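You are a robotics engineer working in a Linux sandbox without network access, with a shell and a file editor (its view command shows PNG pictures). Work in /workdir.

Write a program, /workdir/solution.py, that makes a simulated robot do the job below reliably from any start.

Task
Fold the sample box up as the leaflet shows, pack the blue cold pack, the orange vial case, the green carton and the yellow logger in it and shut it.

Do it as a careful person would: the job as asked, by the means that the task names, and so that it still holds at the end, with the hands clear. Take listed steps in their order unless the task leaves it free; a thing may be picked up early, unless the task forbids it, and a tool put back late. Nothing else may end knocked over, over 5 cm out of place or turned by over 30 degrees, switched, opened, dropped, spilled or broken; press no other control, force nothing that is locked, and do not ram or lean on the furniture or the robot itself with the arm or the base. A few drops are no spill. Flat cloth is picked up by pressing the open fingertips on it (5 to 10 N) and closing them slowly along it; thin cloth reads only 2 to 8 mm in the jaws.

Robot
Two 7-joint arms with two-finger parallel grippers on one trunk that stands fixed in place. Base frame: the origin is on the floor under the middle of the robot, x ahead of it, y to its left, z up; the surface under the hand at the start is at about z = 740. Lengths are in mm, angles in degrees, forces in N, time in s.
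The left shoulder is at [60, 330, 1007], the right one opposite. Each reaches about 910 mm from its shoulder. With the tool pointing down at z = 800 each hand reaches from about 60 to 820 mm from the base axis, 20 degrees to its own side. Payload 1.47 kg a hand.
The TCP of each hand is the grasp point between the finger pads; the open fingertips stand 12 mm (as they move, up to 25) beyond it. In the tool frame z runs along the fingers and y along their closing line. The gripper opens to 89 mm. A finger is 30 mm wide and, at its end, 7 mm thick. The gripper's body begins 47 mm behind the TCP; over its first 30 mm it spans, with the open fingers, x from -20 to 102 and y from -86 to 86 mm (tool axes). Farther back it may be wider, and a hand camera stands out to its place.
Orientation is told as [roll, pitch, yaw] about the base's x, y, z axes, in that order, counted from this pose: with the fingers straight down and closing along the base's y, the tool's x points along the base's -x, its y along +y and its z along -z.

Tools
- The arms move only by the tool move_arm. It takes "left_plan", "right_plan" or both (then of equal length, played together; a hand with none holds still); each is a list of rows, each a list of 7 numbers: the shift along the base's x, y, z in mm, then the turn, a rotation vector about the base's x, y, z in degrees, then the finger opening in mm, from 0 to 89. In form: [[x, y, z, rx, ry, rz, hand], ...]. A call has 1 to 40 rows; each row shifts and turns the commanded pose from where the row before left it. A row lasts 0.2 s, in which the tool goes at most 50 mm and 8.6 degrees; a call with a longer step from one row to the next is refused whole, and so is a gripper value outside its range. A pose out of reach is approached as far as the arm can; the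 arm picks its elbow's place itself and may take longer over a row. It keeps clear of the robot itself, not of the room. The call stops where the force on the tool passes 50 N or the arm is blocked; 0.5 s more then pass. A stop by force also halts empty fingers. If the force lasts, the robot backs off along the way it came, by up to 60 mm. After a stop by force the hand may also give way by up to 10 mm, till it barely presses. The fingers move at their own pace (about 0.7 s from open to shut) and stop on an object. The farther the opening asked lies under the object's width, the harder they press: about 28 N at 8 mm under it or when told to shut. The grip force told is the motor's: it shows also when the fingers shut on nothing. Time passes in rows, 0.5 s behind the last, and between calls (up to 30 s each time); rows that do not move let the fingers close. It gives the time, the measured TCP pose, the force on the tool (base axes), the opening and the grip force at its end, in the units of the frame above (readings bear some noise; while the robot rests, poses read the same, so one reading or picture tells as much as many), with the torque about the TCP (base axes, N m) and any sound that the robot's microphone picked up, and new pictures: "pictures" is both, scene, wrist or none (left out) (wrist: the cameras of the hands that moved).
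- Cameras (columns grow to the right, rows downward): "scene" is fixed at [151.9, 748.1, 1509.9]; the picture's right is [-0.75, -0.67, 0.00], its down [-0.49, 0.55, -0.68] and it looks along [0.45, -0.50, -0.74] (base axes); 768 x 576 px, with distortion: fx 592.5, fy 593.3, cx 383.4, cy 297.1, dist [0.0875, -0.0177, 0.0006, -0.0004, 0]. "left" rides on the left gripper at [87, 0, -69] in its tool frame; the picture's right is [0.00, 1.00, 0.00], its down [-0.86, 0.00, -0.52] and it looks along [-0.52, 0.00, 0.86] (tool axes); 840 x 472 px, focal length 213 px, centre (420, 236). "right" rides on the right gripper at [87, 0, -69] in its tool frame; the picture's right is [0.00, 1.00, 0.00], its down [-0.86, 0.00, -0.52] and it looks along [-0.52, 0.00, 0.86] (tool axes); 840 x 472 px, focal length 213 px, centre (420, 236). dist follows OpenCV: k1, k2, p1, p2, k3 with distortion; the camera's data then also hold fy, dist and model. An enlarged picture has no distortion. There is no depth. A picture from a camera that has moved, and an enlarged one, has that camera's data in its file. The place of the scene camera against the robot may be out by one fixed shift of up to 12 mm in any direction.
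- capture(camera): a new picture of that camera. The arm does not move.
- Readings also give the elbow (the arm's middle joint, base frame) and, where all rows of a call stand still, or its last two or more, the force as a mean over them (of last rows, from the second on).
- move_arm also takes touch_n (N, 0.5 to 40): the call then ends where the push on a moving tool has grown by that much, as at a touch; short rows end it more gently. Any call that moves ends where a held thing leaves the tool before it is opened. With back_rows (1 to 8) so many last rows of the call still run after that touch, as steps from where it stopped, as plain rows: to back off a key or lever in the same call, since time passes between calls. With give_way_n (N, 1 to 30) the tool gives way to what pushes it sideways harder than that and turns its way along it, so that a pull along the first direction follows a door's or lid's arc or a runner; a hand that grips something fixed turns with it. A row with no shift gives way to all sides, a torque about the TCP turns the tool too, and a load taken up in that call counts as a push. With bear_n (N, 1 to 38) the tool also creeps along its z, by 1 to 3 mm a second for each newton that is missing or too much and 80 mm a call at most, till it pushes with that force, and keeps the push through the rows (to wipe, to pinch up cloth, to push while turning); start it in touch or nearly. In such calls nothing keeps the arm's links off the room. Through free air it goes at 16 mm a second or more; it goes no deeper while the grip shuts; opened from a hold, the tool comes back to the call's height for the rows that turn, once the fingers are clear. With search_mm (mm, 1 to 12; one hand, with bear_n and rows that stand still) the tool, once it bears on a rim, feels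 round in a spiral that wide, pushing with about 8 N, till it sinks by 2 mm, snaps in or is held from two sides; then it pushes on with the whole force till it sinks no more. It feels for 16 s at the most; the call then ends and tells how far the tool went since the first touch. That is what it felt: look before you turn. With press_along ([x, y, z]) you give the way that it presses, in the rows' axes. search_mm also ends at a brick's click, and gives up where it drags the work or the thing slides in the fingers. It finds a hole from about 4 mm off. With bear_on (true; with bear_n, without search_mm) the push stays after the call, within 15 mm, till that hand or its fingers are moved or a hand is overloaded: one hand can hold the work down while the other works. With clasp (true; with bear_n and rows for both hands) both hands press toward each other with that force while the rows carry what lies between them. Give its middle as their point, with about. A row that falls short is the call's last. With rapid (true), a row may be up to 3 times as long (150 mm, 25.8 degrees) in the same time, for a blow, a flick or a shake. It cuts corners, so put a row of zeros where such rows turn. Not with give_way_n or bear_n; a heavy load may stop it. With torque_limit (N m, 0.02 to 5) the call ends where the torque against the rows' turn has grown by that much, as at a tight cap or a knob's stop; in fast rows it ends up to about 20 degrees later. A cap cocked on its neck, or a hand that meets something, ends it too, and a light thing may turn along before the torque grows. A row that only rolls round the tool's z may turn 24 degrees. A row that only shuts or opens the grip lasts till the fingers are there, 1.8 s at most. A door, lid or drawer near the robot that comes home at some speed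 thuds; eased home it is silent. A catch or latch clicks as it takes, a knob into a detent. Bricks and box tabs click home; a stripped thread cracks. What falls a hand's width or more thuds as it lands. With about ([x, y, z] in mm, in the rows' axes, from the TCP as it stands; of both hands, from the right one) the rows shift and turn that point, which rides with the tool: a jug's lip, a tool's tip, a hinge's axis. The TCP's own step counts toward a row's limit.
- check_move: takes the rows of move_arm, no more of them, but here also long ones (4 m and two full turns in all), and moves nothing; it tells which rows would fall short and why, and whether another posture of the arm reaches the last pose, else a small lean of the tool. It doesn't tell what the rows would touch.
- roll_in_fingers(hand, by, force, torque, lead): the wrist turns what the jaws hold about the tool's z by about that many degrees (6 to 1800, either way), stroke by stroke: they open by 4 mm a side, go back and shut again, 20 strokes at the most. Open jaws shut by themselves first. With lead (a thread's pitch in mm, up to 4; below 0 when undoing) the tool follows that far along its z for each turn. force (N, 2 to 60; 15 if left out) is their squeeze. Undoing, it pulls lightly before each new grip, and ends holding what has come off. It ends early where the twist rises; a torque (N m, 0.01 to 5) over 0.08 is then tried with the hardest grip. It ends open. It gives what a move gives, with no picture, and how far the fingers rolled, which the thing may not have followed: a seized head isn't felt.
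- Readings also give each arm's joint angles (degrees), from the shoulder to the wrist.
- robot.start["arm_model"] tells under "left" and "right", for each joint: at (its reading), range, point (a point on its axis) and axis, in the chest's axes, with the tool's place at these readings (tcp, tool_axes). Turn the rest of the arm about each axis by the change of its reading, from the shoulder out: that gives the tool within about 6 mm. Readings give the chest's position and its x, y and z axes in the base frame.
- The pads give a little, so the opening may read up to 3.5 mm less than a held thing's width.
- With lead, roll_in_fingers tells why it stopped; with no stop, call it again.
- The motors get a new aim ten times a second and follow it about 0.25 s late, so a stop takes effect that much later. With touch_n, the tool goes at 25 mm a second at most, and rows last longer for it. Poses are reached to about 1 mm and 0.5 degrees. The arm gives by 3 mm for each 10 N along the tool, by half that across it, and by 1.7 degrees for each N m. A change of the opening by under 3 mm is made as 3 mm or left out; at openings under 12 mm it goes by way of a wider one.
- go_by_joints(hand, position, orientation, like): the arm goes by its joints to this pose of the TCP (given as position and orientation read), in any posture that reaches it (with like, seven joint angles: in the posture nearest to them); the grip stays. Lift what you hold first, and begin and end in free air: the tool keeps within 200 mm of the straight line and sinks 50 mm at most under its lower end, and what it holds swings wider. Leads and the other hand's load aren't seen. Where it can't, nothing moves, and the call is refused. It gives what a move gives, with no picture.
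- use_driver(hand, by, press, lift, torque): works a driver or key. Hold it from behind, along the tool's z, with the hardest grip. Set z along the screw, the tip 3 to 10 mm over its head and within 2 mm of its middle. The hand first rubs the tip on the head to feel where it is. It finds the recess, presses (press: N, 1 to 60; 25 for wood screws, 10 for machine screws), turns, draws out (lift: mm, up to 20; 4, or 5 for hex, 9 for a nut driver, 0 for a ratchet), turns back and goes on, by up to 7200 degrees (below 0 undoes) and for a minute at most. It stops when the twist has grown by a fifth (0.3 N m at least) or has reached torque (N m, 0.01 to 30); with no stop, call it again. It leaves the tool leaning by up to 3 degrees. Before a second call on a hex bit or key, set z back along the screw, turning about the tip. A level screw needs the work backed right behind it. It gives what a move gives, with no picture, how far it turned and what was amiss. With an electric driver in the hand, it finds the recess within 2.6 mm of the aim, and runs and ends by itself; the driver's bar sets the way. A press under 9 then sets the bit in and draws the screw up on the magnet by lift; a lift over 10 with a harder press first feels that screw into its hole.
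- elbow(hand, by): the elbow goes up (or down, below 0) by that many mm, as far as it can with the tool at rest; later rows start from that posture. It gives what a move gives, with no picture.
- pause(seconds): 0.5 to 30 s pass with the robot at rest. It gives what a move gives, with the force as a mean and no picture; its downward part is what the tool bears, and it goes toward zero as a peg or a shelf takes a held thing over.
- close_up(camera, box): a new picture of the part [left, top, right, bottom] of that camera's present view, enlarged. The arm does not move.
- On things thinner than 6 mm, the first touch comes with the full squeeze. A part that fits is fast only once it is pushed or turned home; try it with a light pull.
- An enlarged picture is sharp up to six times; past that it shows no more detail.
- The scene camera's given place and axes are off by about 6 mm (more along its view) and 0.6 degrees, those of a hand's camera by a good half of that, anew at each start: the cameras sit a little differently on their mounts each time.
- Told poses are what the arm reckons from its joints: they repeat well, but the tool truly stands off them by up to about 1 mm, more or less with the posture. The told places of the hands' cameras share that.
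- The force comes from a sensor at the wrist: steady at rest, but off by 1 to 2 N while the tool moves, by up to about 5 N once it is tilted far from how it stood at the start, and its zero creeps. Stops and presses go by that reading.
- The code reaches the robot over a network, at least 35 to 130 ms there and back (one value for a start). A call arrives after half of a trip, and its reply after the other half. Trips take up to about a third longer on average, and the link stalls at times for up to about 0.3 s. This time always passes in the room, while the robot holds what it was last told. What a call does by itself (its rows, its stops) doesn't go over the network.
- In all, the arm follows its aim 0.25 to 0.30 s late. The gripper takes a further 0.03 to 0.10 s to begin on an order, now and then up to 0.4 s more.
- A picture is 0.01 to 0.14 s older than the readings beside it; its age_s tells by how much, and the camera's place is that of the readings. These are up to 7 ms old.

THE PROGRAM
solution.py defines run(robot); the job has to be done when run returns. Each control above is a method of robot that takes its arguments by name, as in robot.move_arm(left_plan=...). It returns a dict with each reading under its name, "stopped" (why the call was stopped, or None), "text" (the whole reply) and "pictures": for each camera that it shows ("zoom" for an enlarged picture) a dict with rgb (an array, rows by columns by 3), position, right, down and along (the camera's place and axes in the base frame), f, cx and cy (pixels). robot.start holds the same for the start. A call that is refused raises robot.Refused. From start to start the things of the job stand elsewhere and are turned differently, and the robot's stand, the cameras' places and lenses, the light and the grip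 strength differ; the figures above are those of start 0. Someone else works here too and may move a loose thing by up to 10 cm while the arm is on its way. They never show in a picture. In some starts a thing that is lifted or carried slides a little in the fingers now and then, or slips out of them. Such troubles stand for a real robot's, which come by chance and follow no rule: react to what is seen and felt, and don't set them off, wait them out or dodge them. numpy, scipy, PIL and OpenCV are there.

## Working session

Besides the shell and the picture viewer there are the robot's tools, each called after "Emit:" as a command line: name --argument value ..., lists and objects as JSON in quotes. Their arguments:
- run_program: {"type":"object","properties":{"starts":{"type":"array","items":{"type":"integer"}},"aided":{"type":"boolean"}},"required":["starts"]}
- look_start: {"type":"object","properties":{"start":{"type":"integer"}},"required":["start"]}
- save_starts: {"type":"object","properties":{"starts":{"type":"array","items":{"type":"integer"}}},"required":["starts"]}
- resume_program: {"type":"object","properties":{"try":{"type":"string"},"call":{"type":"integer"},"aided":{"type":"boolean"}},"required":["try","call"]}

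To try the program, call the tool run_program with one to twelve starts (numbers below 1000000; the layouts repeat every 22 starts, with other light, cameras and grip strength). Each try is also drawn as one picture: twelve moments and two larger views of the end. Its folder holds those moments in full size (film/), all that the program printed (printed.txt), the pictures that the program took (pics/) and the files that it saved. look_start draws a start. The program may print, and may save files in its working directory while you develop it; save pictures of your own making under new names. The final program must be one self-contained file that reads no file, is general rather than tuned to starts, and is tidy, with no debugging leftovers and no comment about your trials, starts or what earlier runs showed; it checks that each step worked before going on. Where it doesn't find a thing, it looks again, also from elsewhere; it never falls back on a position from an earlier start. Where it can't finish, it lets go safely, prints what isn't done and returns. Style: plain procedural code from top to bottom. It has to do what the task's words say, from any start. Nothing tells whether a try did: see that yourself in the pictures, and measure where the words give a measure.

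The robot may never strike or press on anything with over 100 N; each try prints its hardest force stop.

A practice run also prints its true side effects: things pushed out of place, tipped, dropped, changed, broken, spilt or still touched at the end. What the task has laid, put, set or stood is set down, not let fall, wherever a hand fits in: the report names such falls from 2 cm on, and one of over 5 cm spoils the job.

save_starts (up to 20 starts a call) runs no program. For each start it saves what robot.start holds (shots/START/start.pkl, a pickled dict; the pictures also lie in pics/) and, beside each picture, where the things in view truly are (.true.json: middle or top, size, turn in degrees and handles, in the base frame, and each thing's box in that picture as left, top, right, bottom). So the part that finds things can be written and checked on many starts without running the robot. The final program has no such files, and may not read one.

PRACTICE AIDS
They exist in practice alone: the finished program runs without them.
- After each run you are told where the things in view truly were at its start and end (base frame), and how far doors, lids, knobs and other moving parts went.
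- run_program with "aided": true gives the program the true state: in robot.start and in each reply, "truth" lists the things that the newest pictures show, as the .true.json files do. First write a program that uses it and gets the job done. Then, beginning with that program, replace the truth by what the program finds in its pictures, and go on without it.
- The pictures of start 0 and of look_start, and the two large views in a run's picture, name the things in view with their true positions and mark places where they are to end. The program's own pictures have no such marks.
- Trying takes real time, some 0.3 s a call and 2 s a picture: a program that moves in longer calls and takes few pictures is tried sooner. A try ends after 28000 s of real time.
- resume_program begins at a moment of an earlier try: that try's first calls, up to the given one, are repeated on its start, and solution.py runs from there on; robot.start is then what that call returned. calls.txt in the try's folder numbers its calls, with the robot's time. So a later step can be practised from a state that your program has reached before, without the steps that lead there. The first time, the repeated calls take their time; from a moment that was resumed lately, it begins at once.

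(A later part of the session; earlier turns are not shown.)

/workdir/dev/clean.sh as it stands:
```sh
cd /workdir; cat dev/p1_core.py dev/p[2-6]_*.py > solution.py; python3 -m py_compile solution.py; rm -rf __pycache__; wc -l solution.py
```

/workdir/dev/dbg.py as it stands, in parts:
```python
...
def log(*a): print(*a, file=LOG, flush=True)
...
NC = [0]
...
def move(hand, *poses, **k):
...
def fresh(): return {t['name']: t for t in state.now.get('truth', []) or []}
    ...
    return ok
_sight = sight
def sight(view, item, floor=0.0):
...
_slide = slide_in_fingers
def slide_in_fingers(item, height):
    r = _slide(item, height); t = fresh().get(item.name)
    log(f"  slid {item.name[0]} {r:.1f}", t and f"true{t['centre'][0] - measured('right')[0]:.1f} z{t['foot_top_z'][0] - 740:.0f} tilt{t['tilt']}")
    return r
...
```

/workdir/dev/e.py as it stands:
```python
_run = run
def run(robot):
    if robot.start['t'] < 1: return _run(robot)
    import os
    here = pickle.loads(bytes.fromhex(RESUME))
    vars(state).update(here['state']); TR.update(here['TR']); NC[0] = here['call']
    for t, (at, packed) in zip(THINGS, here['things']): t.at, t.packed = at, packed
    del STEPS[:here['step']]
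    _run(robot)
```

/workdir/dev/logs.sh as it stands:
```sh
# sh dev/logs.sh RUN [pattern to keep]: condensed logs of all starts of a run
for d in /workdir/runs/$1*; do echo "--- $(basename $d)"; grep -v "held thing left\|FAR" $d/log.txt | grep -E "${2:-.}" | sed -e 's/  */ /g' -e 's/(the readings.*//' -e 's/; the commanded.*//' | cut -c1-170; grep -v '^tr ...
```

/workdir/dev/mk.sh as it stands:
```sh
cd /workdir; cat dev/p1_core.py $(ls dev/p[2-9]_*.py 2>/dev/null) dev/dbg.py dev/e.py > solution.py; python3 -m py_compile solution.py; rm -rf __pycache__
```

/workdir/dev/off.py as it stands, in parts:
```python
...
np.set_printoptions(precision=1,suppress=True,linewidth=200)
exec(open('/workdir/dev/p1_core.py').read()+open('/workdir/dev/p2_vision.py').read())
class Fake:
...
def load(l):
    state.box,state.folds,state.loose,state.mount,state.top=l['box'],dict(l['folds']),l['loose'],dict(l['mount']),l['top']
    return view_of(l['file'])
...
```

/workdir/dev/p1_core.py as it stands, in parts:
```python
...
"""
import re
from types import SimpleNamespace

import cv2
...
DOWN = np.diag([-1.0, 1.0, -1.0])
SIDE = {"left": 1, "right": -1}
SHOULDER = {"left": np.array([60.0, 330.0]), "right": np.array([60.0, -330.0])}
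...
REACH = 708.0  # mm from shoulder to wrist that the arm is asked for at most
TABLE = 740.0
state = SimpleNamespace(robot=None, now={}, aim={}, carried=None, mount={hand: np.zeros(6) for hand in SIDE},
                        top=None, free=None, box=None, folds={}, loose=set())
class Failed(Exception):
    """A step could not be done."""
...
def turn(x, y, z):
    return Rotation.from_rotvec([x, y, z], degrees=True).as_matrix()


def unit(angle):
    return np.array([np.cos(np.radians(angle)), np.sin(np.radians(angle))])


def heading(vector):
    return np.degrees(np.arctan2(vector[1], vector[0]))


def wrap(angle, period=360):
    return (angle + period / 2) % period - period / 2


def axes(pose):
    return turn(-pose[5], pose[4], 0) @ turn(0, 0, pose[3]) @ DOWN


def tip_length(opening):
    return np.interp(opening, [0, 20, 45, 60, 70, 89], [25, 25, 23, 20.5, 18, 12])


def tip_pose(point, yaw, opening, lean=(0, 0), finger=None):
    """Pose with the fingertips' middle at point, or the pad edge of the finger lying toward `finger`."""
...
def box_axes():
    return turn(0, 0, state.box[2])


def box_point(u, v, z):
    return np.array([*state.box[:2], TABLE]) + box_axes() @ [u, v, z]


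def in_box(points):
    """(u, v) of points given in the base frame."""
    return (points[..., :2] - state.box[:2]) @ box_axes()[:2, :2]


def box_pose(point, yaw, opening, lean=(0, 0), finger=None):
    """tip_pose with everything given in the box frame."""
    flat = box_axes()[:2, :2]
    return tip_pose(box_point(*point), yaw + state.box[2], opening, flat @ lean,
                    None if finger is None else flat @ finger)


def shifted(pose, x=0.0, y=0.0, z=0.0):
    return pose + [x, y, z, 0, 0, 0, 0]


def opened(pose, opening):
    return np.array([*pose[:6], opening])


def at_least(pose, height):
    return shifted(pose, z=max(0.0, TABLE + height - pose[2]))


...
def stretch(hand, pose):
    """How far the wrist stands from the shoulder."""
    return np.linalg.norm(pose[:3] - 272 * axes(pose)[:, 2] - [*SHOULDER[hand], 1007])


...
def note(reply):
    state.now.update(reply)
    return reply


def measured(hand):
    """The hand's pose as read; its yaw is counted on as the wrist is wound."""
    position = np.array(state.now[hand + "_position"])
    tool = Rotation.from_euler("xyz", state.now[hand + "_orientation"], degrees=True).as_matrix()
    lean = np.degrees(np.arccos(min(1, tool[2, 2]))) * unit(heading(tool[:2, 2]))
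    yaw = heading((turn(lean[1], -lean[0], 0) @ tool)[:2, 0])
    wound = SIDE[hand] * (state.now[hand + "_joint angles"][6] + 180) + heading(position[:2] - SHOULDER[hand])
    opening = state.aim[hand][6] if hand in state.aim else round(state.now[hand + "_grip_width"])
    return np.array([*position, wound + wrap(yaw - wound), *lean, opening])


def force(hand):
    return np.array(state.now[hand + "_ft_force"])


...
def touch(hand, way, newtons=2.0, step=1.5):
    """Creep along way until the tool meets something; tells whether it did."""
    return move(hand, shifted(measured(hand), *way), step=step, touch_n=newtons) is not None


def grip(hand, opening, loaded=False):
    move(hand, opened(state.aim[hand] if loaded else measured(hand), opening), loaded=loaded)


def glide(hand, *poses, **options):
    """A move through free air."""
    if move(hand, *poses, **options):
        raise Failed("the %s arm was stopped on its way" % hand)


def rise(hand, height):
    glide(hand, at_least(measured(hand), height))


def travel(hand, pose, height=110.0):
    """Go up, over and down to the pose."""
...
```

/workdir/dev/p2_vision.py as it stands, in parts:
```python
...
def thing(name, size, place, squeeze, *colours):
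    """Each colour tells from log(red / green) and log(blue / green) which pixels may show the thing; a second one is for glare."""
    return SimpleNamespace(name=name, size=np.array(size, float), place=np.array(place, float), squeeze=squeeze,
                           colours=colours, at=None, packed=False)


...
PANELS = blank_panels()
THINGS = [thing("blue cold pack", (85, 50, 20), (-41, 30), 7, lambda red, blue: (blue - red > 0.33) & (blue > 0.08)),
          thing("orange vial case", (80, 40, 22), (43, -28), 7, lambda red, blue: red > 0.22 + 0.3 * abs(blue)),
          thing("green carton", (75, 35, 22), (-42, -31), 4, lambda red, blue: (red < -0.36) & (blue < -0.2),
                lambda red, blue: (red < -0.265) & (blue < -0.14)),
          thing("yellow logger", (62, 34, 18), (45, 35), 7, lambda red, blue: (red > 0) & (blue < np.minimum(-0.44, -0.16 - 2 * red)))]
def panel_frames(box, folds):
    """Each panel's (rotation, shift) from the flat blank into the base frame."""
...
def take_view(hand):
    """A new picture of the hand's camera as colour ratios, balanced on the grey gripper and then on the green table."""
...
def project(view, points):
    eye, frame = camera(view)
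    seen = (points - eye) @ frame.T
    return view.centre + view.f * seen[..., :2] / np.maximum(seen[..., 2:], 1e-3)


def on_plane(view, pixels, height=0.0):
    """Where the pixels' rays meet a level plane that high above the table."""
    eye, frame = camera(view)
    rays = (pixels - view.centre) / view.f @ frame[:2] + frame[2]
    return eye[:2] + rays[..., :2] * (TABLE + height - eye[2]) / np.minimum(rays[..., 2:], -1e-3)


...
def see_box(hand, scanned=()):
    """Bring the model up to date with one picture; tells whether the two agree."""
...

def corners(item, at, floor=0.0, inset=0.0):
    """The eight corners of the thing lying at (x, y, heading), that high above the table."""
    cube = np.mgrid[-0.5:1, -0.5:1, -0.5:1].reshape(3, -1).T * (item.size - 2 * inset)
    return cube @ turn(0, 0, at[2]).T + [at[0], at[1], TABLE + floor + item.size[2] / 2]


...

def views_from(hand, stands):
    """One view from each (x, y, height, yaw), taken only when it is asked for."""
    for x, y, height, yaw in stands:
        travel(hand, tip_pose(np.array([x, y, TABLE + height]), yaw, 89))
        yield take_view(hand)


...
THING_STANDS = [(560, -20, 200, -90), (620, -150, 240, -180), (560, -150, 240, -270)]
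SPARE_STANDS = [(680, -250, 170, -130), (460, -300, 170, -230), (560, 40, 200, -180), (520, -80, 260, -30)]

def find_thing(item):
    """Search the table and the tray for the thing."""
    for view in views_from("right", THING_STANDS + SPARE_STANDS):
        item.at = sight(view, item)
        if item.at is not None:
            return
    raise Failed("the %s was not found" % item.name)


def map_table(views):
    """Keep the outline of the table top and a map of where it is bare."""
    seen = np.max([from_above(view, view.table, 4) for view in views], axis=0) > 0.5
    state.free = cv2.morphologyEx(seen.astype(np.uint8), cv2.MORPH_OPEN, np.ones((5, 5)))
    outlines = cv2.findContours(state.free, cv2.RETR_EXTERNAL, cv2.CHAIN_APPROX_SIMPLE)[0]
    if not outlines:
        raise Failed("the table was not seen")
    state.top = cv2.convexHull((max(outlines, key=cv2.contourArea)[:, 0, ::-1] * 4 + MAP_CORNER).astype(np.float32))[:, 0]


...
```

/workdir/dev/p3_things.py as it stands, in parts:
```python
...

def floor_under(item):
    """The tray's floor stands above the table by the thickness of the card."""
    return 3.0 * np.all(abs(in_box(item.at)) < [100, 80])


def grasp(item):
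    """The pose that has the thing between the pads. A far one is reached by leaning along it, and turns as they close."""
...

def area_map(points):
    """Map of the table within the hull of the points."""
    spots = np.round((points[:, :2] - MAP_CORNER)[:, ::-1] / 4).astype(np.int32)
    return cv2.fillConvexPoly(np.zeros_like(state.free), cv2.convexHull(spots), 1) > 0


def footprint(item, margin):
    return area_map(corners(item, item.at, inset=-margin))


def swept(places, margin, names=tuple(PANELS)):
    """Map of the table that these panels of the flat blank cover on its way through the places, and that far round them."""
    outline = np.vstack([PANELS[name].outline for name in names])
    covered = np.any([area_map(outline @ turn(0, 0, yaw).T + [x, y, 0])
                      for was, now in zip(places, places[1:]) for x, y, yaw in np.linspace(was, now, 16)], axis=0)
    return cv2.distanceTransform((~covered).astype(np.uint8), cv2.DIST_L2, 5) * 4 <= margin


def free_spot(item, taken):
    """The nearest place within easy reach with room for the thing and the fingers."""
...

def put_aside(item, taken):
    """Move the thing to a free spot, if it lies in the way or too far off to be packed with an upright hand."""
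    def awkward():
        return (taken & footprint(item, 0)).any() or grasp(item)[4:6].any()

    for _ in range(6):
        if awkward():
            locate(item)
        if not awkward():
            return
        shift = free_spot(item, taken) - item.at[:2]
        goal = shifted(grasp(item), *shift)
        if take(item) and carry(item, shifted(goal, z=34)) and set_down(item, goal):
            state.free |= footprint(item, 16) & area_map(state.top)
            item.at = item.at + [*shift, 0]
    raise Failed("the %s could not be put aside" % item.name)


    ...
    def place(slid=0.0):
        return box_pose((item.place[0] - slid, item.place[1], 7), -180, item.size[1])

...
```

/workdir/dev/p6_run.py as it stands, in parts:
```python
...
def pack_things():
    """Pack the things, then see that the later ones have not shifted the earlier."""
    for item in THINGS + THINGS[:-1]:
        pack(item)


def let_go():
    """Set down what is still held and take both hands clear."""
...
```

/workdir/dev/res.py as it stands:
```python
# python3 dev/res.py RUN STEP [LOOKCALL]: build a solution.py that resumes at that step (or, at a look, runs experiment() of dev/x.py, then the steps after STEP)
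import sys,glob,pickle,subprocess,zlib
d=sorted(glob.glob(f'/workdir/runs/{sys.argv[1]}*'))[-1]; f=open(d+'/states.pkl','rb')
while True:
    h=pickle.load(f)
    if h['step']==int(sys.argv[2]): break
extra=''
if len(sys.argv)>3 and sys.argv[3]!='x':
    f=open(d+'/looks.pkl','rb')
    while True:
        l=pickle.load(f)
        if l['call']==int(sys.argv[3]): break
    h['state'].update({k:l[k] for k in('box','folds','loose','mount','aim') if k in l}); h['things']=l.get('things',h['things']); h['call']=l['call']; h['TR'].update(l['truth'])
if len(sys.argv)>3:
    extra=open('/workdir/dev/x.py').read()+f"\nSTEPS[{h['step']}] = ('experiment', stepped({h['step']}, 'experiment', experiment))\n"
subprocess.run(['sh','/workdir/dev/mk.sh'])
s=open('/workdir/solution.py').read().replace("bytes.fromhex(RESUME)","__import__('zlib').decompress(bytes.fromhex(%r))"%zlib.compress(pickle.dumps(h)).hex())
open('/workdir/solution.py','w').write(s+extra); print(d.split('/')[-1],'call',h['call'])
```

```bash
cd /workdir
mkdir -p dev/bak7 && cp dev/p[1-6]_*.py dev/dbg.py dev/bak7/ && python3 - <<'EOF'
s=open('dev/p2_vision.py').read()
old=s[s.index("def corners("):s.index("def views_from")]
s=s.replace(old,'''def frame_of(at):
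    """The axes of a thing lying at (x, y, heading, height of its middle, pitch, roll)."""
    return Rotation.from_euler("ZYX", at[[2, 4, 5]], degrees=True).as_matrix()


def middle_of(at):
    return np.array([at[0], at[1], TABLE + at[3]])


def corners(item, at, inset=0.0):
    cube = np.mgrid[-0.5:1, -0.5:1, -0.5:1].reshape(3, -1).T * (item.size - 2 * inset)
    return cube @ frame_of(at).T + middle_of(at)


def floor_at(spot):
    """The tray's floor stands above the table by the thickness of the card."""
    return 3.0 * np.all(abs(in_box(spot)) < [100, 80])


def lying_flat(item, spot, angle):
    return np.array([*spot[:2], angle, floor_at(spot) + item.size[2] / 2, 0, 0])


def is_flat(item):
    return item.at is not None and not item.at[4:].any()


def patches(view, item, colour):
    """(place on the table, hull) of each patch of that colour that might be the thing, the biggest first."""
    mask = (colour(view.red, view.blue) & view.tinted).astype(np.uint8)
    mask = cv2.morphologyEx(cv2.medianBlur(mask, 3), cv2.MORPH_CLOSE, np.ones((5, 5)))
    for outline in sorted(cv2.findContours(mask, cv2.RETR_EXTERNAL, cv2.CHAIN_APPROX_SIMPLE)[0], key=cv2.contourArea, reverse=True):
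        hull = cv2.convexHull(outline)[:, 0]
        spots = on_plane(view, hull, item.size[2] / 2).astype(np.float32)
        middle = (spots.min(axis=0) + spots.max(axis=0)) / 2
        if 0.25 < cv2.contourArea(spots) / np.prod(item.size[:2]) < 7 and cv2.pointPolygonTest(state.top, middle.tolist(), True) > -20:
            yield middle, hull


def fit_block(item, seen, starts, free):
    """Fit the thing's rounded block to (view, hull) pairs by the first `free` numbers of its place; returns (miss, place)."""
    ways = unit(np.arange(0, 360, 15))
    scales = [(middle_of(starts[0]) - view.eye) @ view.axes[2] / view.f for view, _ in seen]

    def misses(values):
        block = corners(item, np.r_[values[1:], starts[0][free:]], 3)
        gaps = [scale * (np.max(project(view, block) @ ways, axis=0) - np.max(hull @ ways, axis=0))
                for scale, (view, hull) in zip(scales, seen)]
        return np.append(np.concatenate(gaps) + values[0], values[0] - 2)

    best = min((least_squares(misses, [2, *start[:free]], loss="soft_l1", max_nfev=20) for start in starts), key=lambda fit: fit.cost)
    return np.sqrt(np.mean(best.fun ** 2)) + 0.3 * abs(best.x[0] - 2), np.r_[best.x[1:], starts[0][free:]]


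def best_fit(fits, most):
    return min((fit for fit in fits if fit[0] < most), key=lambda fit: fit[0], default=(None, None))[1]


def sight(view, item):
    """Where the thing lies, if the view shows it lying flat."""
    return best_fit([fit_block(item, [(view, hull)], [lying_flat(item, spot, angle) for angle in (0, 60, 120)], 3)
                     for colour in item.colours for spot, hull in patches(view, item, colour)], 2.8)


''')
old=s[s.index("def find_thing"):s.index("def map_table")]
s=s.replace(old,'''def study(item, spot):
    """Make out from three views how the thing at the spot lies, tilted or not; None if it is not there."""
    views = list(views_from("right", [(*(spot + 32 * unit(way) - [87, 0]), 115, -180) for way in (60, 180, 300)]))
    flat = [lying_flat(item, spot, angle) for angle in (0, 60, 120)]
    tilts = [(0, 0), (45, 0), (-45, 0), (0, 45), (0, -45), (0, 90), (85, 0)]
    fits = []
    for colour in item.colours:
        hulls = [next((hull for middle, hull in patches(view, item, colour) if np.linalg.norm(middle - spot) < 70), None) for view in views]
        seen = [(view, hull) for view, hull in zip(views, hulls) if hull is not None]
        if len(seen) > 1:
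            miss, at = fit_block(item, seen, [start + [0, 0, 0, 15, *tilt] for start in flat for tilt in tilts], 6)
            fits += [fit_block(item, seen, flat, 3), (miss + 0.6, at)]
    return best_fit(fits, 4.0)


def find_thing(item):
    """Search the table and the tray for a patch of the thing's colour that proves to be the thing."""
    for view in views_from("right", THING_STANDS + SPARE_STANDS):
        for spot, _ in [patch for colour in item.colours for patch in patches(view, item, colour)][:2]:
            item.at = study(item, spot)
            if item.at is not None:
                return
    raise Failed("the %s was not found" % item.name)


''')
open('dev/p2_vision.py','w').write(s)

s=open('dev/p3_things.py').read()
head=s[:s.index("def floor_under")]
maps=s[s.index("def area_map"):s.index("def put_aside")]
new=head+'''LOW, HIGH = 34.0, 72.0  # heights at which a thing is carried over the other things, and over the tray's walls


def tray_stands():
    return state.folds["front wall"] > 80


def clearance(item, pose):
    """The least gap between the fingers in that pose and the other things or the tray's walls."""
    walls = [((0, -78), (206, 10)), ((0, 81), (206, 10)), ((105, 0), (10, 160)), ((-105, 0), (10, 160))] * tray_stands()
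    blocks = [(np.array([*box_point(*middle, 0)[:2], state.box[2], 27.5, 0, 0]), np.array([*size, 55])) for middle, size in walls]
    blocks += [(other.at, other.size) for other in THINGS if other is not item]
    rises = np.arange(0, 64, 3)
    profile = [(0, 0), *zip(np.interp(rises, [0, 11, 45, 52, 63], [7, 13, 14, 22, 45]), rises)]
    points = np.array([(x, side * (pose[6] / 2 + out), tip_length(pose[6]) - up)
                       for x in range(-16, 17, 8) for side in (1, -1) for out, up in profile]) @ axes(pose).T + pose[:3]
    return min(np.max(abs((points - middle_of(at)) @ frame_of(at)) - size / 2, axis=1).min() for at, size in blocks)


def plain_grasp(item):
    """The pose that has a flat thing's sides between the pads. A far one is reached by leaning along it, and turns as they close."""
    bearing = heading(item.at[:2] - SHOULDER["right"])
    skew = wrap(item.at[2] - bearing, 180)
    for lean in range(0, 48, 3):
        along = bearing + skew - np.clip(skew, -0.5 * lean, 0.5 * lean) * (abs(skew) > 40)
        tip = [*(item.at[:2] + 0.15 * lean * unit(along)), TABLE + floor_at(item.at) + 4 + 16 * np.sin(np.radians(lean))]
        pose = tip_pose(np.array(tip), along - 180, item.size[1], -lean * unit(along))
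        if stretch("right", pose) < REACH:
            return opened(pose, item.size[1] + 13 + 0.7 * abs(along - bearing - skew))
    raise Failed("the %s lies out of reach" % item.name)


def other_grasps(item):
    """Upright grasps across any of the thing's axes, for one that lies tilted or hemmed in; the most promising first."""
    frame, bearing = frame_of(item.at), heading(item.at[:2] - SHOULDER["right"])
    found = []
    for axis, shift, depth, spare in product((1, 0, 2), (0, 0.28, -0.28), (7, 1), (13, 6)):
        across, lengthways = heading(frame[:, axis]), int(axis == 0)
        span = np.ptp(corners(item, item.at)[:, :2] @ unit(across))
        if abs(frame[2, axis]) < 0.72 and span < 87:
            tip = middle_of(item.at) + shift * item.size[lengthways] * frame[:, lengthways] - [0, 0, depth]
            tip[2] = max(tip[2], TABLE + floor_at(item.at) + 4)
            pose = opened(tip_pose(tip, bearing + wrap(across + 90 - bearing, 180) - 180, item.size[axis]), min(89, span + spare))
            merit = min(clearance(item, pose), 4) + 0.2 * (pose[6] - span + depth) - 4 * abs(shift) - 8 * abs(frame[2, axis]) - (axis != 1)
            found.append((merit, pose, item.size[axis], is_flat(item) and axis == 1 and not shift))
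    return [grasp[1:] for grasp in sorted(found, key=lambda grasp: -grasp[0])]


def choose_grasp(item):
    """The pose, the width between the pads, and whether the thing can be packed as it is then held."""
    if is_flat(item):
        pose = plain_grasp(item)
        if pose[4:6].any() or item.misses % 4 < 2 and clearance(item, pose) > 2:
            return pose, item.size[1], not pose[4:6].any()
    grasps = other_grasps(item)
    return grasps[item.misses % len(grasps)]


def locate(item):
    """Look at the thing from just above, following it if it lies elsewhere by now."""
    for _ in range(4):
        if not is_flat(item):
            break
        was = item.at
        travel("right", opened(shifted(plain_grasp(item), z=78), 89))
        item.at = sight(take_view("right"), item)
        if item.at is not None and np.linalg.norm(item.at[:2] - was[:2]) < 25 and abs(wrap(item.at[2] - was[2], 180)) < 20:
            return
    find_thing(item)


def holds(item):
    """Tells whether the thing is between the fingers; if not, its place is unknown and the hand is taken clear."""
    held = abs(state.now["right_grip_width"] - item.gripped + 1) < 5 and state.now["right_finger_force"] > 1.5
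    state.carried = item if held else None
    if not held:
        item.at = None
        grip("right", min(89, max(state.now["right_grip_width"], item.gripped + 6)))
        rise("right", 125)
    return held


def take(item, pose, width):
    """Close the fingers on the thing; tells whether they have it."""
    item.gripped = width
    travel("right", at_least(pose, 110))
    glide("right", shifted(pose, z=36 if is_flat(item) and clearance(item, pose) > 8 else 60))
    if not move("right", pose, step=5, touch_n=4):
        grip("right", width - item.squeeze)
    item.misses += 1
    if holds(item):
        item.misses = 0
    return item.misses == 0


def carry(item, *goals):
    """Take the held thing up to each goal's height and then across to it; tells whether it is still held."""
    for goal in goals:
        here = measured("right")
        stopped = move("right", shifted(here, z=max(0, goal[2] - here[2])), opened(goal, here[6]), step=30)
        if not holds(item):
            return False
        if stopped:
            raise Failed("the way of the %s is blocked" % item.name)
    return True


def set_down(item, pose):
    """Lower the thing to about the pose, till it is felt to stand, and let it go; tells whether it was held till then."""
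    if not carry(item, shifted(pose, z=LOW)):
        return False
    touch("right", (0, 0, -LOW - 8), 4, step=3)
    if not holds(item):
        return False
    state.carried = None
    grip("right", min(89, item.gripped + 7))
    here = measured("right")
    clear = shifted(here, *(-40 * axes(here)[:, 2]))
    glide("right", clear, at_least(clear, 110))
    return True


'''+maps+'''def levelled(item, pose, spot):
    """The pose over the spot that turns a thing, grasped tilted in this pose, as far toward flat as the hand can lean."""
    x, y, z = frame_of(item.at)[:, 2] @ axes(pose)
    bearing = heading(spot - SHOULDER["right"])
    tilt = np.clip(wrap(heading([-z, -x]) + 15, 180) - 15, -42, 25)
    lean = 42 * unit(bearing - 90) if abs(y) > 0.7 else tilt * unit(bearing)
    return np.array([*spot, pose[2], bearing - 180, *lean, pose[6]])


def lay_aside(item, taken):
    """Lay the held thing flat on a free spot of the table."""
    start, spot = measured("right"), free_spot(item, taken)
    block = corners(item, item.at)
    over = shifted(start, *(spot - item.at[:2]))
    goal = over.copy() if is_flat(item) else levelled(item, start, spot)
    goal[2] = TABLE - ((block - start[:3]) @ axes(start) @ axes(goal).T)[:, 2].min()
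    height = HIGH if tray_stands() or not is_flat(item) else LOW
    way = [shifted(over, z=max(5, TABLE + height - block[:, 2].min()))] + [shifted(goal, z=height)] * (not is_flat(item))
    if carry(item, *way) and set_down(item, goal):
        state.free |= footprint(item, 16) & area_map(state.top) & ~taken
        item.at = lying_flat(item, spot, item.at[2]) if is_flat(item) else None


def put_aside(item, taken):
    """Move the thing to a free spot, if it lies in the way or cannot be packed from where it is."""
    def awkward():
        return not is_flat(item) or (taken & footprint(item, 0)).any() or not choose_grasp(item)[2]

    for _ in range(10):
        if awkward():
            locate(item)
        if not awkward():
            return
        if take(item, *choose_grasp(item)[:2]):
            lay_aside(item, taken)
    raise Failed("the %s could not be put aside" % item.name)


def slide_in_fingers(item):
    """How far the thing, held high over the tray, has slid toward the hand's camera, as its near end shows."""
    view, pose = take_view("right"), measured("right")
    masks = [cv2.medianBlur((colour(view.red, view.blue) & view.tinted).astype(np.uint8), 5) for colour in item.colours]
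    ends = [((on_plane(view, outline[:, 0], HIGH) - pose[:2]) @ axes(pose)[:2, 0]).max() for mask in masks
            for outline in cv2.findContours(mask, cv2.RETR_EXTERNAL, cv2.CHAIN_APPROX_SIMPLE)[0] if cv2.contourArea(outline) > 2500]
    return np.clip(min(ends) + 1.5 - item.size[0] / 2, -15, 15) if ends else 0.0


def bring_in(item):
    """Carry the held thing low to the tray and endways over its front wall, then turn it and set it down in its place."""
    def pose(u, v, height, yaw):
        return box_pose((u, v, height + 4), yaw, item.size[1])

    start, lane = measured("right"), 0.6 * item.place[0]
    endways = -90 if start[3] > -180 else -270
    off_wall = shifted(start, *(box_axes() @ [0, min(0, -145 - in_box(start)[1]), LOW]))
    way = [] if floor_at(item.at) else [off_wall, pose(lane, -145, LOW, endways)]
    if not carry(item, *way, pose(lane, 0, HIGH, endways)):
        return False
    see_box("right")
    goal = pose(item.place[0] - slide_in_fingers(item), item.place[1], 3, -180)
    if not (carry(item, pose(lane, 0, LOW + 3, endways)) and set_down(item, goal)):
        return False
    item.at = lying_flat(item, goal, state.box[2])
    return True


def lies_well(item):
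    """Flat in its place, and clear of where the lid's wings and flap come down."""
    inside = np.all(abs(in_box(corners(item, item.at)) - [0, 2]) < [88, 64])
    return is_flat(item) and inside and np.linalg.norm(in_box(item.at) - item.place) < 9


def pack(item):
    """Set the thing down in its place in the tray, anew if it slips or is seen to lie badly."""
    for _ in range(12):
        locate(item)
        if item.packed and lies_well(item):
            return
        item.packed = False
        pose, width, ready = choose_grasp(item)
        if not take(item, pose, width):
            continue
        if ready:
            item.packed = bring_in(item)
        else:
            lay_aside(item, swept([state.box, state.box], 30, ("base", "flap")))
    raise Failed("the %s could not be packed" % item.name)
'''
open('dev/p3_things.py','w').write(new)
s=open('dev/p1_core.py').read()
s=s.replace("import re\nfrom types","import re\nfrom itertools import product\nfrom types")
s=s.replace("colours=colours, at=None, packed=False)","colours=colours, at=None, packed=False, gripped=0.0, misses=0)")
open('dev/p1_core.py','w').write(s)
s=open('dev/dbg.py').read()
old=s[s.index("_sight = sight"):s.index("SC = []")]
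s=s.replace(old,'''def tr_item(item, at):
    t = fresh().get(item.name)
    if t is None: return ''
    e = '' if at is None else f"err{np.r_[at[:2] - t['centre'][:2], wrap(at[2] - t['yaw'] - 90 * (item.name[0] == 'y'), 180), at[3] + 740 - t['centre'][2]]}"
    return e + f" true uv{in_box(np.array(t['centre'])).round()} z{t['foot_top_z'][0] - 740:.0f}..{t['foot_top_z'][1] - 740:.0f} tilt{t['tilt']}"
_sight = sight
def sight(view, item):
    at = _sight(view, item)
    if state.folds.get('front wall') or at is None or view.eye[2] < TABLE + 215:
        log(f"  sight#{NC[0]-1} {item.name[0]}", at if at is None else at[:3], tr_item(item, at))
    return at
_best = best_fit; FITS = []
def best_fit(fits, most):
    FITS[:] = [round(f[0], 1) for f in fits]; return _best(fits, most)
_study = study
def study(item, spot):
    at = _study(item, spot)
    log(f"  study#{NC[0]-1} {item.name[0]}", at if at is None else np.r_[in_box(at), at[2:]].round(), np.array(FITS), tr_item(item, at))
    return at
_take = take
def take(item, pose, width):
    if not is_flat(item) or abs(pose[6] - width - 13) > .1 or width != item.size[1] or clearance(item, pose) < 8:
        log(f"  take#{NC[0]-1} {item.name[0]} w{width:.0f} g{pose[6]:.0f} uv{in_box(pose)} tipz{pose[2] - 740 - tip_length(width):.0f} yaw{pose[3]:.0f} lean{pose[4:6]} clear{clearance(item, pose):.1f}")
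    return _take(item, pose, width)
''')
s=s.replace("def slide_in_fingers(item, height):\n    r = _slide(item, height); t = fresh().get(item.name)","def slide_in_fingers(item):\n    r = _slide(item); t = fresh().get(item.name)")
s=s.replace("true{t['centre'][0] - measured('right')[0]:.1f}","true{(t['centre'][:2] - measured('right')[:2]) @ axes(measured('right'))[:2, 0]:.1f}")
s=s.replace("for t, (at, packed) in zip(THINGS, here['things']): t.at, t.packed = at, packed","for t, (at, packed) in zip(THINGS, here['things']): t.at, t.packed = at if at is None or len(at) == 6 else lying_flat(t, at, at[2]), packed")
open('dev/dbg.py','w').write(s)
EOF
grep -n "floor_under\|grasp(item)\b" dev/p[2-6]*.py | grep -v "plain_grasp\|choose_grasp"; python3 -m pyflakes --version 2>/dev/null; python3 dev/res.py 053_start26 8
```

```text
053_start26 call 272
```

```bash
cd /workdir && python3 - <<'EOF'
s=open('dev/p3_things.py').read()
s=s.replace('''    for goal in goals:
        here = measured("right")''','''    for index, goal in enumerate(goals):
        here = measured("right")''')
s=s.replace('''        if stopped:
            raise Failed("the way of''','''        if stopped and "held thing" in stopped:
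            return carry(item, *goals[index:])
        if stopped:
            raise Failed("the way of''')
open('dev/p3_things.py','w').write(s)
EOF
cat > dev/xdrop.py <<'EOF'
_carry = carry
def carry(item, *goals):
    plan = DROPS.get(item.name[0])
    caller = sys._getframe(1).f_code.co_name
    if plan and caller == 'bring_in' and len(goals) == 3 and plan[0] < 0:
        v = plan.pop(0)
        if not _carry(item, *goals[:2]): return False
        g = goals[2]; here = measured('right'); mid = shifted(g, *(box_axes() @ [0, v, 0]))
        end = opened(shifted(mid, *(box_axes() @ [0, 60, 0])), item.gripped + 12)
        move('right', shifted(here, z=g[2] - here[2]), opened(mid, here[6]), end, step=30)
        grip('right', item.gripped - item.squeeze); log('  DROP', item.name[0], v)
        return holds(item)
    if plan and caller == 'set_down' and plan[0] > 0 and floor_at(goals[0]):
        k = plan.pop(0); here = measured('right'); mid = here + k * (goals[0] - here)
        move('right', opened(mid, here[6]), opened(goals[0], item.gripped + 12), step=30)
        grip('right', item.gripped - item.squeeze); log('  DROP turning', item.name[0], k)
        return holds(item)
    return _carry(item, *goals)
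def experiment():
    pack_things()
    raise Failed('end')
EOF
(echo 'DROPS = dict(b=[-105], o=[-90], g=[-75], y=[-95])'; cat dev/xdrop.py) > dev/x.py; python3 dev/res.py 053_start26 8 x
```

```text
053_start26 call 272
```

Emit:
resume_program --try "053_start26" --call 272 --aided true

```text
start 26: the program crashed; ended at 582 s after 2 calls; force stops 0; side effects: none; picture: runs/059_start26/film.png
truly, at the start (base frame, mm): sample box middle [542.0, 142.0, 741.0], turned -6.0 degrees; blue cold pack middle [798.0, -49.0, 750.0], turned 144.0 degrees; sample box inside top [542.0, 144.0, 743.0], turned -6.0 degrees; orange vial case middle [607.0, -125.0, 751.0], turned -82.0 degrees; green carton middle [440.0, -171.0, 751.0], turned 140.0 degrees; yellow logger middle [495.0, -304.0, 749.0], turned -1.0 degrees; sample box back wall middle [552.0, 250.0, 741.0], turned to -0.0 degrees (shut 90.0, open 0.0); sample box left back ear middle [425.0, 261.0, 741.0], turned to 0.0 degrees (shut 90.0, open 0.0); sample box left side middle [414.0, 154.0, 741.0], turned to 0.0 degrees (shut 90.0, open 0.0); sample box lid middle [562.0, 352.0, 741.0], turned to 0.0 degrees (shut 90.0, open 0.0); sample box left lid wing middle [445.0, 367.0, 741.0], turned to 0.0 degrees (shut 90.0, open 0.0); sample box front wall middle [531.0, 34.0, 741.0], turned to -0.0 degrees (shut 90.0, open 0.0); sample box left front ear middle [404.0, 47.0, 741.0], turned to -0.0 degrees (shut 90.0, open 0.0); sample box right back ear middle [679.0, 237.0, 741.0], turned to 0.0 degrees (shut 90.0, open 0.0); sample box right side middle [669.0, 130.0, 741.0], turned to 0.0 degrees (shut 90.0, open 0.0); sample box inner wall middle [525.0, -25.0, 741.0], turned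 to -0.0 degrees (shut 90.0, open 0.0)
truly, at the end (base frame, mm): sample box middle [522.0, 108.0, 741.0], turned 1.0 degrees; blue cold pack middle [696.0, -92.0, 750.0], turned 158.0 degrees; sample box inside top [522.0, 110.0, 743.0], turned 1.0 degrees; orange vial case middle [607.0, -125.0, 751.0], turned -82.0 degrees; green carton middle [440.0, -171.0, 751.0], turned 140.0 degrees; yellow logger middle [495.0, -304.0, 749.0], turned -1.0 degrees; sample box right front ear middle [596.0, 31.0, 768.0], turned to 89.6 degrees (shut 90.0, open 0.0); sample box lid flap middle [519.0, 362.0, 875.0], turned to 59.2 degrees (shut 90.0, open 0.0); sample box wall top middle [523.0, 30.0, 795.0], turned to 88.8 degrees (shut 90.0, open 0.0); sample box front wall middle [523.0, 26.0, 768.0], turned to 89.5 degrees (shut 90.0, open 0.0); sample box inner wall middle [523.0, 34.0, 769.0], turned to 90.4 degrees (shut 90.0, open 0.0); sample box right side middle [624.0, 110.0, 768.0], turned to 89.2 degrees (shut 90.0, open 0.0); sample box left lid wing middle [426.0, 290.0, 830.0], turned to 99.0 degrees (shut 90.0, open 0.0); sample box lid middle [520.0, 299.0, 811.0], turned to 2.2 degrees (shut 90.0, open 0.0); sample box left front ear middle [452.0, 29.0, 768.0], turned to 89.6 degrees (shut 90.0, open 0.0); sample box right lid wing middle [615.0, 292.0, 830.0], turned to 95.0 degrees (shut 90.0, open 0.0)
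truly, parts that move: sample box back wall turns from 90 (shut) to 0 (open) degrees: -0 at the start, -0.4 to 31.4 on the way, 31.2 at the end; sample box left back ear turns from 90 (shut) to 0 (open) degrees: 0 at the start, 0 to 91.9 on the way, 91.7 at the end; sample box left side turns from 90 (shut) to 0 (open) degrees: 0 at the start, 0 to 91.4 on the way, 90.6 at the end; sample box lid turns from 90 (shut) to 0 (open) degrees: 0 at the start, -0.4 to 13 on the way, 2.2 at the end; sample box left lid wing turns from 90 (shut) to 0 (open) degrees: 0 at the start, 0 to 166.1 on the way, 99 at the end; sample box front wall turns from 90 (shut) to 0 (open) degrees: -0 at the start, -0 to 90.6 on the way, 89.5 at the end; sample box left front ear turns from 90 (shut) to 0 (open) degrees: -0 at the start, -0 to 92.2 on the way, 89.6 at the end; sample box right back ear turns from 90 (shut) to 0 (open) degrees: 0 at the start, 0 to 91 on the way, 90.8 at the end
Traceback (most recent call last):
  File "solution.py", line 1431, in run
    _run(robot)
    ~~~~^^^^^^^
  File "solution.py", line 1280, in run
    step()
    ~~~~^^
  File "solution.py", line 1417, in g
    try: f()
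         ~^^
  File "solution.py", line 1452, in experiment
    pack_things()
    ~~~~~~~~~~~^^
  File "solution.py", line 1255, in pack_things
    pack(item)
    ~~~~^^^^^^
  File "solution.py", line 862, in pack
    pose, width, ready = choose_grasp(item)
                         ~~~~~~~~~~~~^^^^^^
  File "solution.py", line 678, in choose_grasp
    if pose[4:6].any() or item.misses % 4 < 2 and clearance(item, pose) > 2:
                          ^^^^^^^^^^^
AttributeError: 'types.SimpleNamespace' object has no attribute 'misses'
```

```bash
cd /workdir && sh dev/logs.sh 059
```

```text
--- 059_start26
 sight#274 b [695.9 -91.7 158.3] err[-0.1 0.3 0.3 0. ] true uv[ 171. -202.] z0..20 tilt0
FAILED choose_grasp:678 < pack:862 < pack_things:1255 < experiment:1452 'types.SimpleNamespace' object has no attribute 'misses'
    if pose[4:6].any() or item.misses % 4 < 2 and clearance(item, pose) > 2:
                          ^^^^^^^^^^^
AttributeError: 'types.SimpleNamespace' object has no attribute 'misses'
```

```bash
cd /workdir && sed -i 's/colours=colours, at=None, packed=False)/colours=colours, at=None, packed=False, gripped=0.0, misses=0)/' dev/p2_vision.py && grep -n "gripped=0" dev/p*.py; python3 dev/res.py 053_start26 8 x
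```

```text
dev/p2_vision.py:32:                           colours=colours, at=None, packed=False, gripped=0.0, misses=0)
053_start26 call 272
```

Emit:
resume_program --try "053_start26" --call 272 --aided true

```text
start 26: the program crashed; ended at 582 s after 2 calls; force stops 0; side effects: none; picture: runs/060_start26/film.png
truly, at the start (base frame, mm): sample box middle [542.0, 142.0, 741.0], turned -6.0 degrees; blue cold pack middle [798.0, -49.0, 750.0], turned 144.0 degrees; sample box inside top [542.0, 144.0, 743.0], turned -6.0 degrees; orange vial case middle [607.0, -125.0, 751.0], turned -82.0 degrees; green carton middle [440.0, -171.0, 751.0], turned 140.0 degrees; yellow logger middle [495.0, -304.0, 749.0], turned -1.0 degrees; sample box back wall middle [552.0, 250.0, 741.0], turned to -0.0 degrees (shut 90.0, open 0.0); sample box left back ear middle [425.0, 261.0, 741.0], turned to 0.0 degrees (shut 90.0, open 0.0); sample box left side middle [414.0, 154.0, 741.0], turned to 0.0 degrees (shut 90.0, open 0.0); sample box lid middle [562.0, 352.0, 741.0], turned to 0.0 degrees (shut 90.0, open 0.0); sample box left lid wing middle [445.0, 367.0, 741.0], turned to 0.0 degrees (shut 90.0, open 0.0); sample box front wall middle [531.0, 34.0, 741.0], turned to -0.0 degrees (shut 90.0, open 0.0); sample box left front ear middle [404.0, 47.0, 741.0], turned to -0.0 degrees (shut 90.0, open 0.0); sample box right back ear middle [679.0, 237.0, 741.0], turned to 0.0 degrees (shut 90.0, open 0.0); sample box right side middle [669.0, 130.0, 741.0], turned to 0.0 degrees (shut 90.0, open 0.0); sample box inner wall middle [525.0, -25.0, 741.0], turned to -0.0 degrees (shut 90.0, open 0.0)
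truly, at the end (base frame, mm): sample box middle [522.0, 108.0, 741.0], turned 1.0 degrees; blue cold pack middle [696.0, -92.0, 750.0], turned 158.0 degrees; sample box inside top [522.0, 110.0, 743.0], turned 1.0 degrees; orange vial case middle [607.0, -125.0, 751.0], turned -82.0 degrees; green carton middle [440.0, -171.0, 751.0], turned 140.0 degrees; yellow logger middle [495.0, -304.0, 749.0], turned -1.0 degrees; sample box lid flap middle [519.0, 362.0, 875.0], turned to 59.2 degrees (shut 90.0, open 0.0); sample box wall top middle [523.0, 30.0, 795.0], turned to 88.8 degrees (shut 90.0, open 0.0); sample box front wall middle [523.0, 26.0, 768.0], turned to 89.5 degrees (shut 90.0, open 0.0); sample box inner wall middle [523.0, 34.0, 769.0], turned to 90.4 degrees (shut 90.0, open 0.0); sample box right side middle [624.0, 110.0, 768.0], turned to 89.2 degrees (shut 90.0, open 0.0); sample box left lid wing middle [426.0, 290.0, 830.0], turned to 99.0 degrees (shut 90.0, open 0.0); sample box lid middle [520.0, 299.0, 811.0], turned to 2.2 degrees (shut 90.0, open 0.0); sample box right lid wing middle [615.0, 292.0, 830.0], turned to 95.0 degrees (shut 90.0, open 0.0); sample box right back ear middle [594.0, 187.0, 768.0], turned to 90.8 degrees (shut 90.0, open 0.0); sample box left side middle [421.0, 107.0, 768.0], turned to 90.6 degrees (shut 90.0, open 0.0)
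truly, parts that move: sample box back wall turns from 90 (shut) to 0 (open) degrees: -0 at the start, -0 to 31.2 on the way, 31.2 at the end; sample box left back ear turns from 90 (shut) to 0 (open) degrees: 0 at the start, 0 to 91.7 on the way, 91.7 at the end; sample box left side turns from 90 (shut) to 0 (open) degrees: 0 at the start, 0 to 90.6 on the way, 90.6 at the end; sample box lid turns from 90 (shut) to 0 (open) degrees: 0 at the start, 0 to 2.2 on the way, 2.2 at the end; sample box left lid wing turns from 90 (shut) to 0 (open) degrees: 0 at the start, 0 to 99 on the way, 99 at the end; sample box front wall turns from 90 (shut) to 0 (open) degrees: -0 at the start, -0 to 89.5 on the way, 89.5 at the end; sample box left front ear turns from 90 (shut) to 0 (open) degrees: -0 at the start, -0 to -0 on the way, -0 at the end; sample box right back ear turns from 90 (shut) to 0 (open) degrees: 0 at the start, 0 to 90.8 on the way, 90.8 at the end
Traceback (most recent call last):
  File "solution.py", line 1431, in run
    _run(robot)
    ~~~~^^^^^^^
  File "solution.py", line 1280, in run
    step()
    ~~~~^^
  File "solution.py", line 1417, in g
    try: f()
         ~^^
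  File "solution.py", line 1452, in experiment
    pack_things()
    ~~~~~~~~~~~^^
  File "solution.py", line 1255, in pack_things
    pack(item)
    ~~~~^^^^^^
  File "solution.py", line 862, in pack
    pose, width, ready = choose_grasp(item)
                         ~~~~~~~~~~~~^^^^^^
  File "solution.py", line 678, in choose_grasp
    if pose[4:6].any() or item.misses % 4 < 2 and clearance(item, pose) > 2:
                                                  ~~~~~~~~~^^^^^^^^^^^^
  File "solution.py", line 642, in clearance
    return min(np.max(abs((points - middle_of(at)) @ frame_of(at)) - size / 2, axis=1).min() for at, size in blocks)
  File "solution.py", line 642, in <genexpr>
    return min(np.max(abs((points - middle_of(at)) @ frame_of(at)) - size / 2, axis=1).min() for at, size in blocks)
                                    ~~~~~~~~~^^^^
  File "solution.py", line 494, in middle_of
    return np.array([at[0], at[1], TABLE + at[3]])
                                           ~~^^^
IndexError: index 3 is out of bounds for axis 0 with size 3
```

```bash
cd /workdir && sh dev/logs.sh 060
```

```text
--- 060_start26
 sight#274 b [696. -91.7 -21.9] err[0. 0.3 0.1 0. ] true uv[ 171. -202.] z0..20 tilt0
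FAILED middle_of:494 < <genexpr>:642 < clearance:642 < choose_grasp:678 < pack:862 < pack_things:1255 < experiment:1452 index 3 is out of bounds for axis 0 with size 3
    return np.array([at[0], at[1], TABLE + at[3]])
                                           ~~^^^
IndexError: index 3 is out of bounds for axis 0 with size 3
```

```bash
cd /workdir && tail -n 9 dev/dbg.py | cut -c1-200; grep -n "things" dev/dbg.py dev/e.py | cut -c1-150
```

```text
        keep = {k: v for k, v in vars(state).items() if k not in ('robot', 'now', 'carried')}
        pickle.dump(dict(step=i, call=NC[0] - 1, state=keep, things=[(t.at, t.packed) for t in THINGS], TR=TR), STATES); STATES.flush()
        t0 = time.time()
        try: f()
        except Exception as e:
            log('FAILED', ' < '.join(f"{x.name}:{x.lineno}" for x in traceback.extract_tb(e.__traceback__)[::-1] if x.name != 'g'), e); raise
        log(f"#{NC[0]-1} t{state.now['t']:.0f} == {i} box{state.box}", angles() if i in (3, 6, 7, 9) else '')
    return g
STEPS[:] = [(n, stepped(i, n, f)) for i, (n, f) in enumerate(STEPS)]
dev/dbg.py:58:    pickle.dump(dict(call=NC[0] - 1, hand=hand, truth=fresh(), box=state.box, folds=dict(state.folds), loose=set(state.loose), mount=dic
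dev/dbg.py:130:        pickle.dump(dict(step=i, call=NC[0] - 1, state=keep, things=[(t.at, t.packed) for t in THINGS], TR=TR), STATES); STATES.flush()
dev/e.py:7:    for t, (at, packed) in zip(THINGS, here['things']): t.at, t.packed = at, packed
```

```bash
cd /workdir && sed -i "s/t.at, t.packed = at, packed/t.at, t.packed = at if at is None or len(at) == 6 else lying_flat(t, at, at[2]), packed/" dev/e.py && cat > dev/smoke.py <<'EOF'
# python3 dev/smoke.py : kinematic fake robot with painted pictures; runs the packing code to catch exceptions
import sys, glob, pickle, numpy as np
np.set_printoptions(precision=1, suppress=True, linewidth=200)
exec(''.join(open(f).read() for f in ['/workdir/dev/p1_core.py'] + sorted(glob.glob('/workdir/dev/p[2-6]_*.py'))))
f = open('/workdir/runs/053_start26/states.pkl', 'rb')
while True:
    h = pickle.load(f)
    if h['step'] == 8: break
vars(state).update(h['state']); state.mount = {k: np.zeros(6) for k in SIDE}
COL = dict(b=(50, 100, 180), o=(200, 100, 40), g=(40, 110, 60), y=(220, 180, 50))
TRUE = {t.name[0]: lying_flat(t, at, at[2]) for t, (at, _) in zip(THINGS, h['things'])}
for t in THINGS: t.at = TRUE[t.name[0]].copy()
BOX, FOLDS = state.box.copy(), dict(state.folds)
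class Fake:
    Refused = KeyError
    def __init__(s): s.p = {k: state.aim[k][:3].copy() for k in SIDE}; s.R = {k: axes(state.aim[k]) for k in SIDE}; s.g = {k: 89 for k in SIDE}; s.yaw = {k: state.aim[k][3] for k in SIDE}; s.held = None
    def reply(s, **k):
        r = dict(stopped=None, text='', t=0, **k)
        for n in SIDE:
            r.update({n + '_position': s.p[n], n + '_orientation': Rotation.from_matrix(s.R[n] @ DOWN).as_euler('xyz', degrees=True), n + '_grip_width': s.g[n], n + '_finger_force': 5. * (s.held is not None), n + '_ft_force': [0, 0, 0],
                      n + '_joint angles': [0] * 6 + [SIDE[n] * (s.yaw[n] - heading(s.p[n][:2] - SHOULDER[n])) - 180]})
        return r
    def move_arm(s, left_plan=None, right_plan=None, **k):
        n, plan = ('left', left_plan) if left_plan else ('right', right_plan)
        for row in plan:
            s.p[n] = s.p[n] + row[:3]; s.R[n] = turn(*row[3:6]) @ s.R[n]; s.yaw[n] += row[5]; assert 0 <= row[6] <= 89 and np.linalg.norm(row[:3]) <= 50
            if n != 'right': continue
            if s.held:
                t, c, F, w = s.held; e = Rotation.from_matrix(s.R[n] @ F).as_euler('ZYX', degrees=True); m = s.p[n] + s.R[n] @ c
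                TRUE[t.name[0]] = at = np.array([*m[:2], e[0], m[2] - TABLE, *e[1:]])
                if row[6] > w:
                    print('  release', t.name[0], np.r_[in_box(at), at[2:]], 'low %.0f' % (corners(t, at)[:, 2].min() - TABLE)); s.held = None; TRUE[t.name[0]] = lying_flat(t, at, at[2])
                elif k.get('touch_n') and corners(t, at)[:, 2].min() < TABLE + 1: return {**s.reply(), 'stopped': 'touch'}
            if not s.held:
                s.g[n] = row[6]
                for t in THINGS:
                    at = TRUE[t.name[0]]; F = s.R[n].T @ frame_of(at); c = s.R[n].T @ (middle_of(at) - s.p[n]); w = t.size[np.argmax(abs(F[1]))]
                    if np.linalg.norm(c) < 42 and row[6] < w: s.held = t, c, F, w; s.g[n] = w - 1; print('  grip', t.name[0], w, 'at', c)
        return s.reply()
    def capture(s, camera):
        R = s.R[camera]; A = np.array([[0, 1, 0], [-.856, 0, -.517], [-.517, 0, .856]]) @ R.T; eye = s.p[camera] + R @ [87, 0, -69]
        im = np.zeros((472, 840, 3), np.uint8) + np.uint8([110, 133, 114])
        def paint(P, col):
            q = (P - eye) @ A.T
            if q[:, 2].min() > 5: cv2.fillConvexPoly(im, cv2.convexHull(np.int32(16 * (213 * q[:, :2] / q[:, 2:] + [419.5, 235.5]))), col, shift=4)
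        fr = panel_frames(BOX, FOLDS)
        for n, p in PANELS.items(): paint(p.outline @ fr[n][0].T + fr[n][1], (160, 128, 90))
        for t in THINGS: paint(corners(t, TRUE[t.name[0]], .7), COL[t.name[0]])
        im[400:] = 130
        return s.reply(pictures={camera: dict(rgb=im, position=eye, right=A[0], down=A[1], along=A[2], f=213, cx=420, cy=236)})
state.robot = Fake(); note(state.robot.reply())
def put(k, u, v, a, z, p, r): TRUE[k] = np.array([*box_point(u, v, 0)[:2], a, z, p, r], float)
put('b', -20, -112, 0, 10, 0, 0); put('o', 30, -105, 90, 33, -45, 0); put('g', 100, -230, 30, 17.5, 0, 90); put('y', 0, 0, 80, 34, 88, 0)
pack_things()
print({k: np.r_[in_box(a), a[2:]] for k, a in TRUE.items()}); let_go()
EOF
time python3 dev/smoke.py
```

```text
  grip b 85.0 at [-0.3  3.1  7.3]
  release b [ -20.6 -222.9  -64.1   36.6   -0.    -1. ] low 26Traceback (most recent call last):
  File "/workdir/dev/smoke.py", line 54, in <module>
    pack_things()
    ~~~~~~~~~~~^^
  File "<string>", line 1255, in pack_things
  File "<string>", line 858, in pack
  File "<string>", line 694, in locate
  File "<string>", line 586, in find_thing
Failed: the blue cold pack was not found

real	0m5.797s
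user	0m5.861s
sys	0m0.120s
```

```bash
cd /workdir && python3 - <<'EOF'
s=open('dev/smoke.py').read()
s=s.replace("def put(k","_bf = best_fit\ndef best_fit(fits, most):\n    r = _bf(fits, most); print('   fits', [round(float(f[0]), 1) for f in fits], r if r is None else np.r_[in_box(r), r[2:]]); return r\ndef put(k")
open('dev/smoke.py','w').write(s)
EOF
python3 dev/smoke.py 2>&1 | head -30
```

```text
   fits [6.0] None
   fits [10.6, 5.7] None
   fits [11.7, 6.3] None
   fits [7.1, 3.9] [ -23.1 -111.7    0.2   -0.7   37.4    0.8]
  grip b 85.0 at [-0.3  3.1  7.3]
  release b [ -20.6 -222.9  -64.1   36.6   -0.    -1. ] low 26
   fits [7.3, 5.8] None
   fits [7.0, 5.6] None
   fits [7.0, 5.6] None
   fits [7.4, 5.9] None
   fits [6.8, 5.4] None
   fits [6.9, 5.5] None
   fits [6.3, 4.9] None
Traceback (most recent call last):
  File "/workdir/dev/smoke.py", line 57, in <module>
    pack_things()
    ~~~~~~~~~~~^^
  File "<string>", line 1255, in pack_things
  File "<string>", line 858, in pack
  File "<string>", line 694, in locate
  File "<string>", line 586, in find_thing
Failed: the blue cold pack was not found
```

```bash
cd /workdir && python3 - <<'EOF'
s=open('dev/smoke.py').read()
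s=s.replace("        im[400:] = 130\n","        im[400:] = 130; cv2.imwrite('/workdir/tmp/a.png', im[..., ::-1])\n").replace("put('o', 30, -105","put('o', 70, -105")
open('dev/smoke.py','w').write(s)
EOF
python3 dev/smoke.py 2>&1 | head -12
```

```text
   fits [2.8] None
   fits [11.4, 11.3] None
   fits [11.1, 11.2] None
   fits [11.4, 11.4] None
   fits [11.7, 11.5] None
   fits [10.8, 11.2] None
   fits [11.7, 11.5] None
   fits [9.7, 10.6] None
Traceback (most recent call last):
  File "/workdir/dev/smoke.py", line 57, in <module>
    pack_things()
    ~~~~~~~~~~~^^
```

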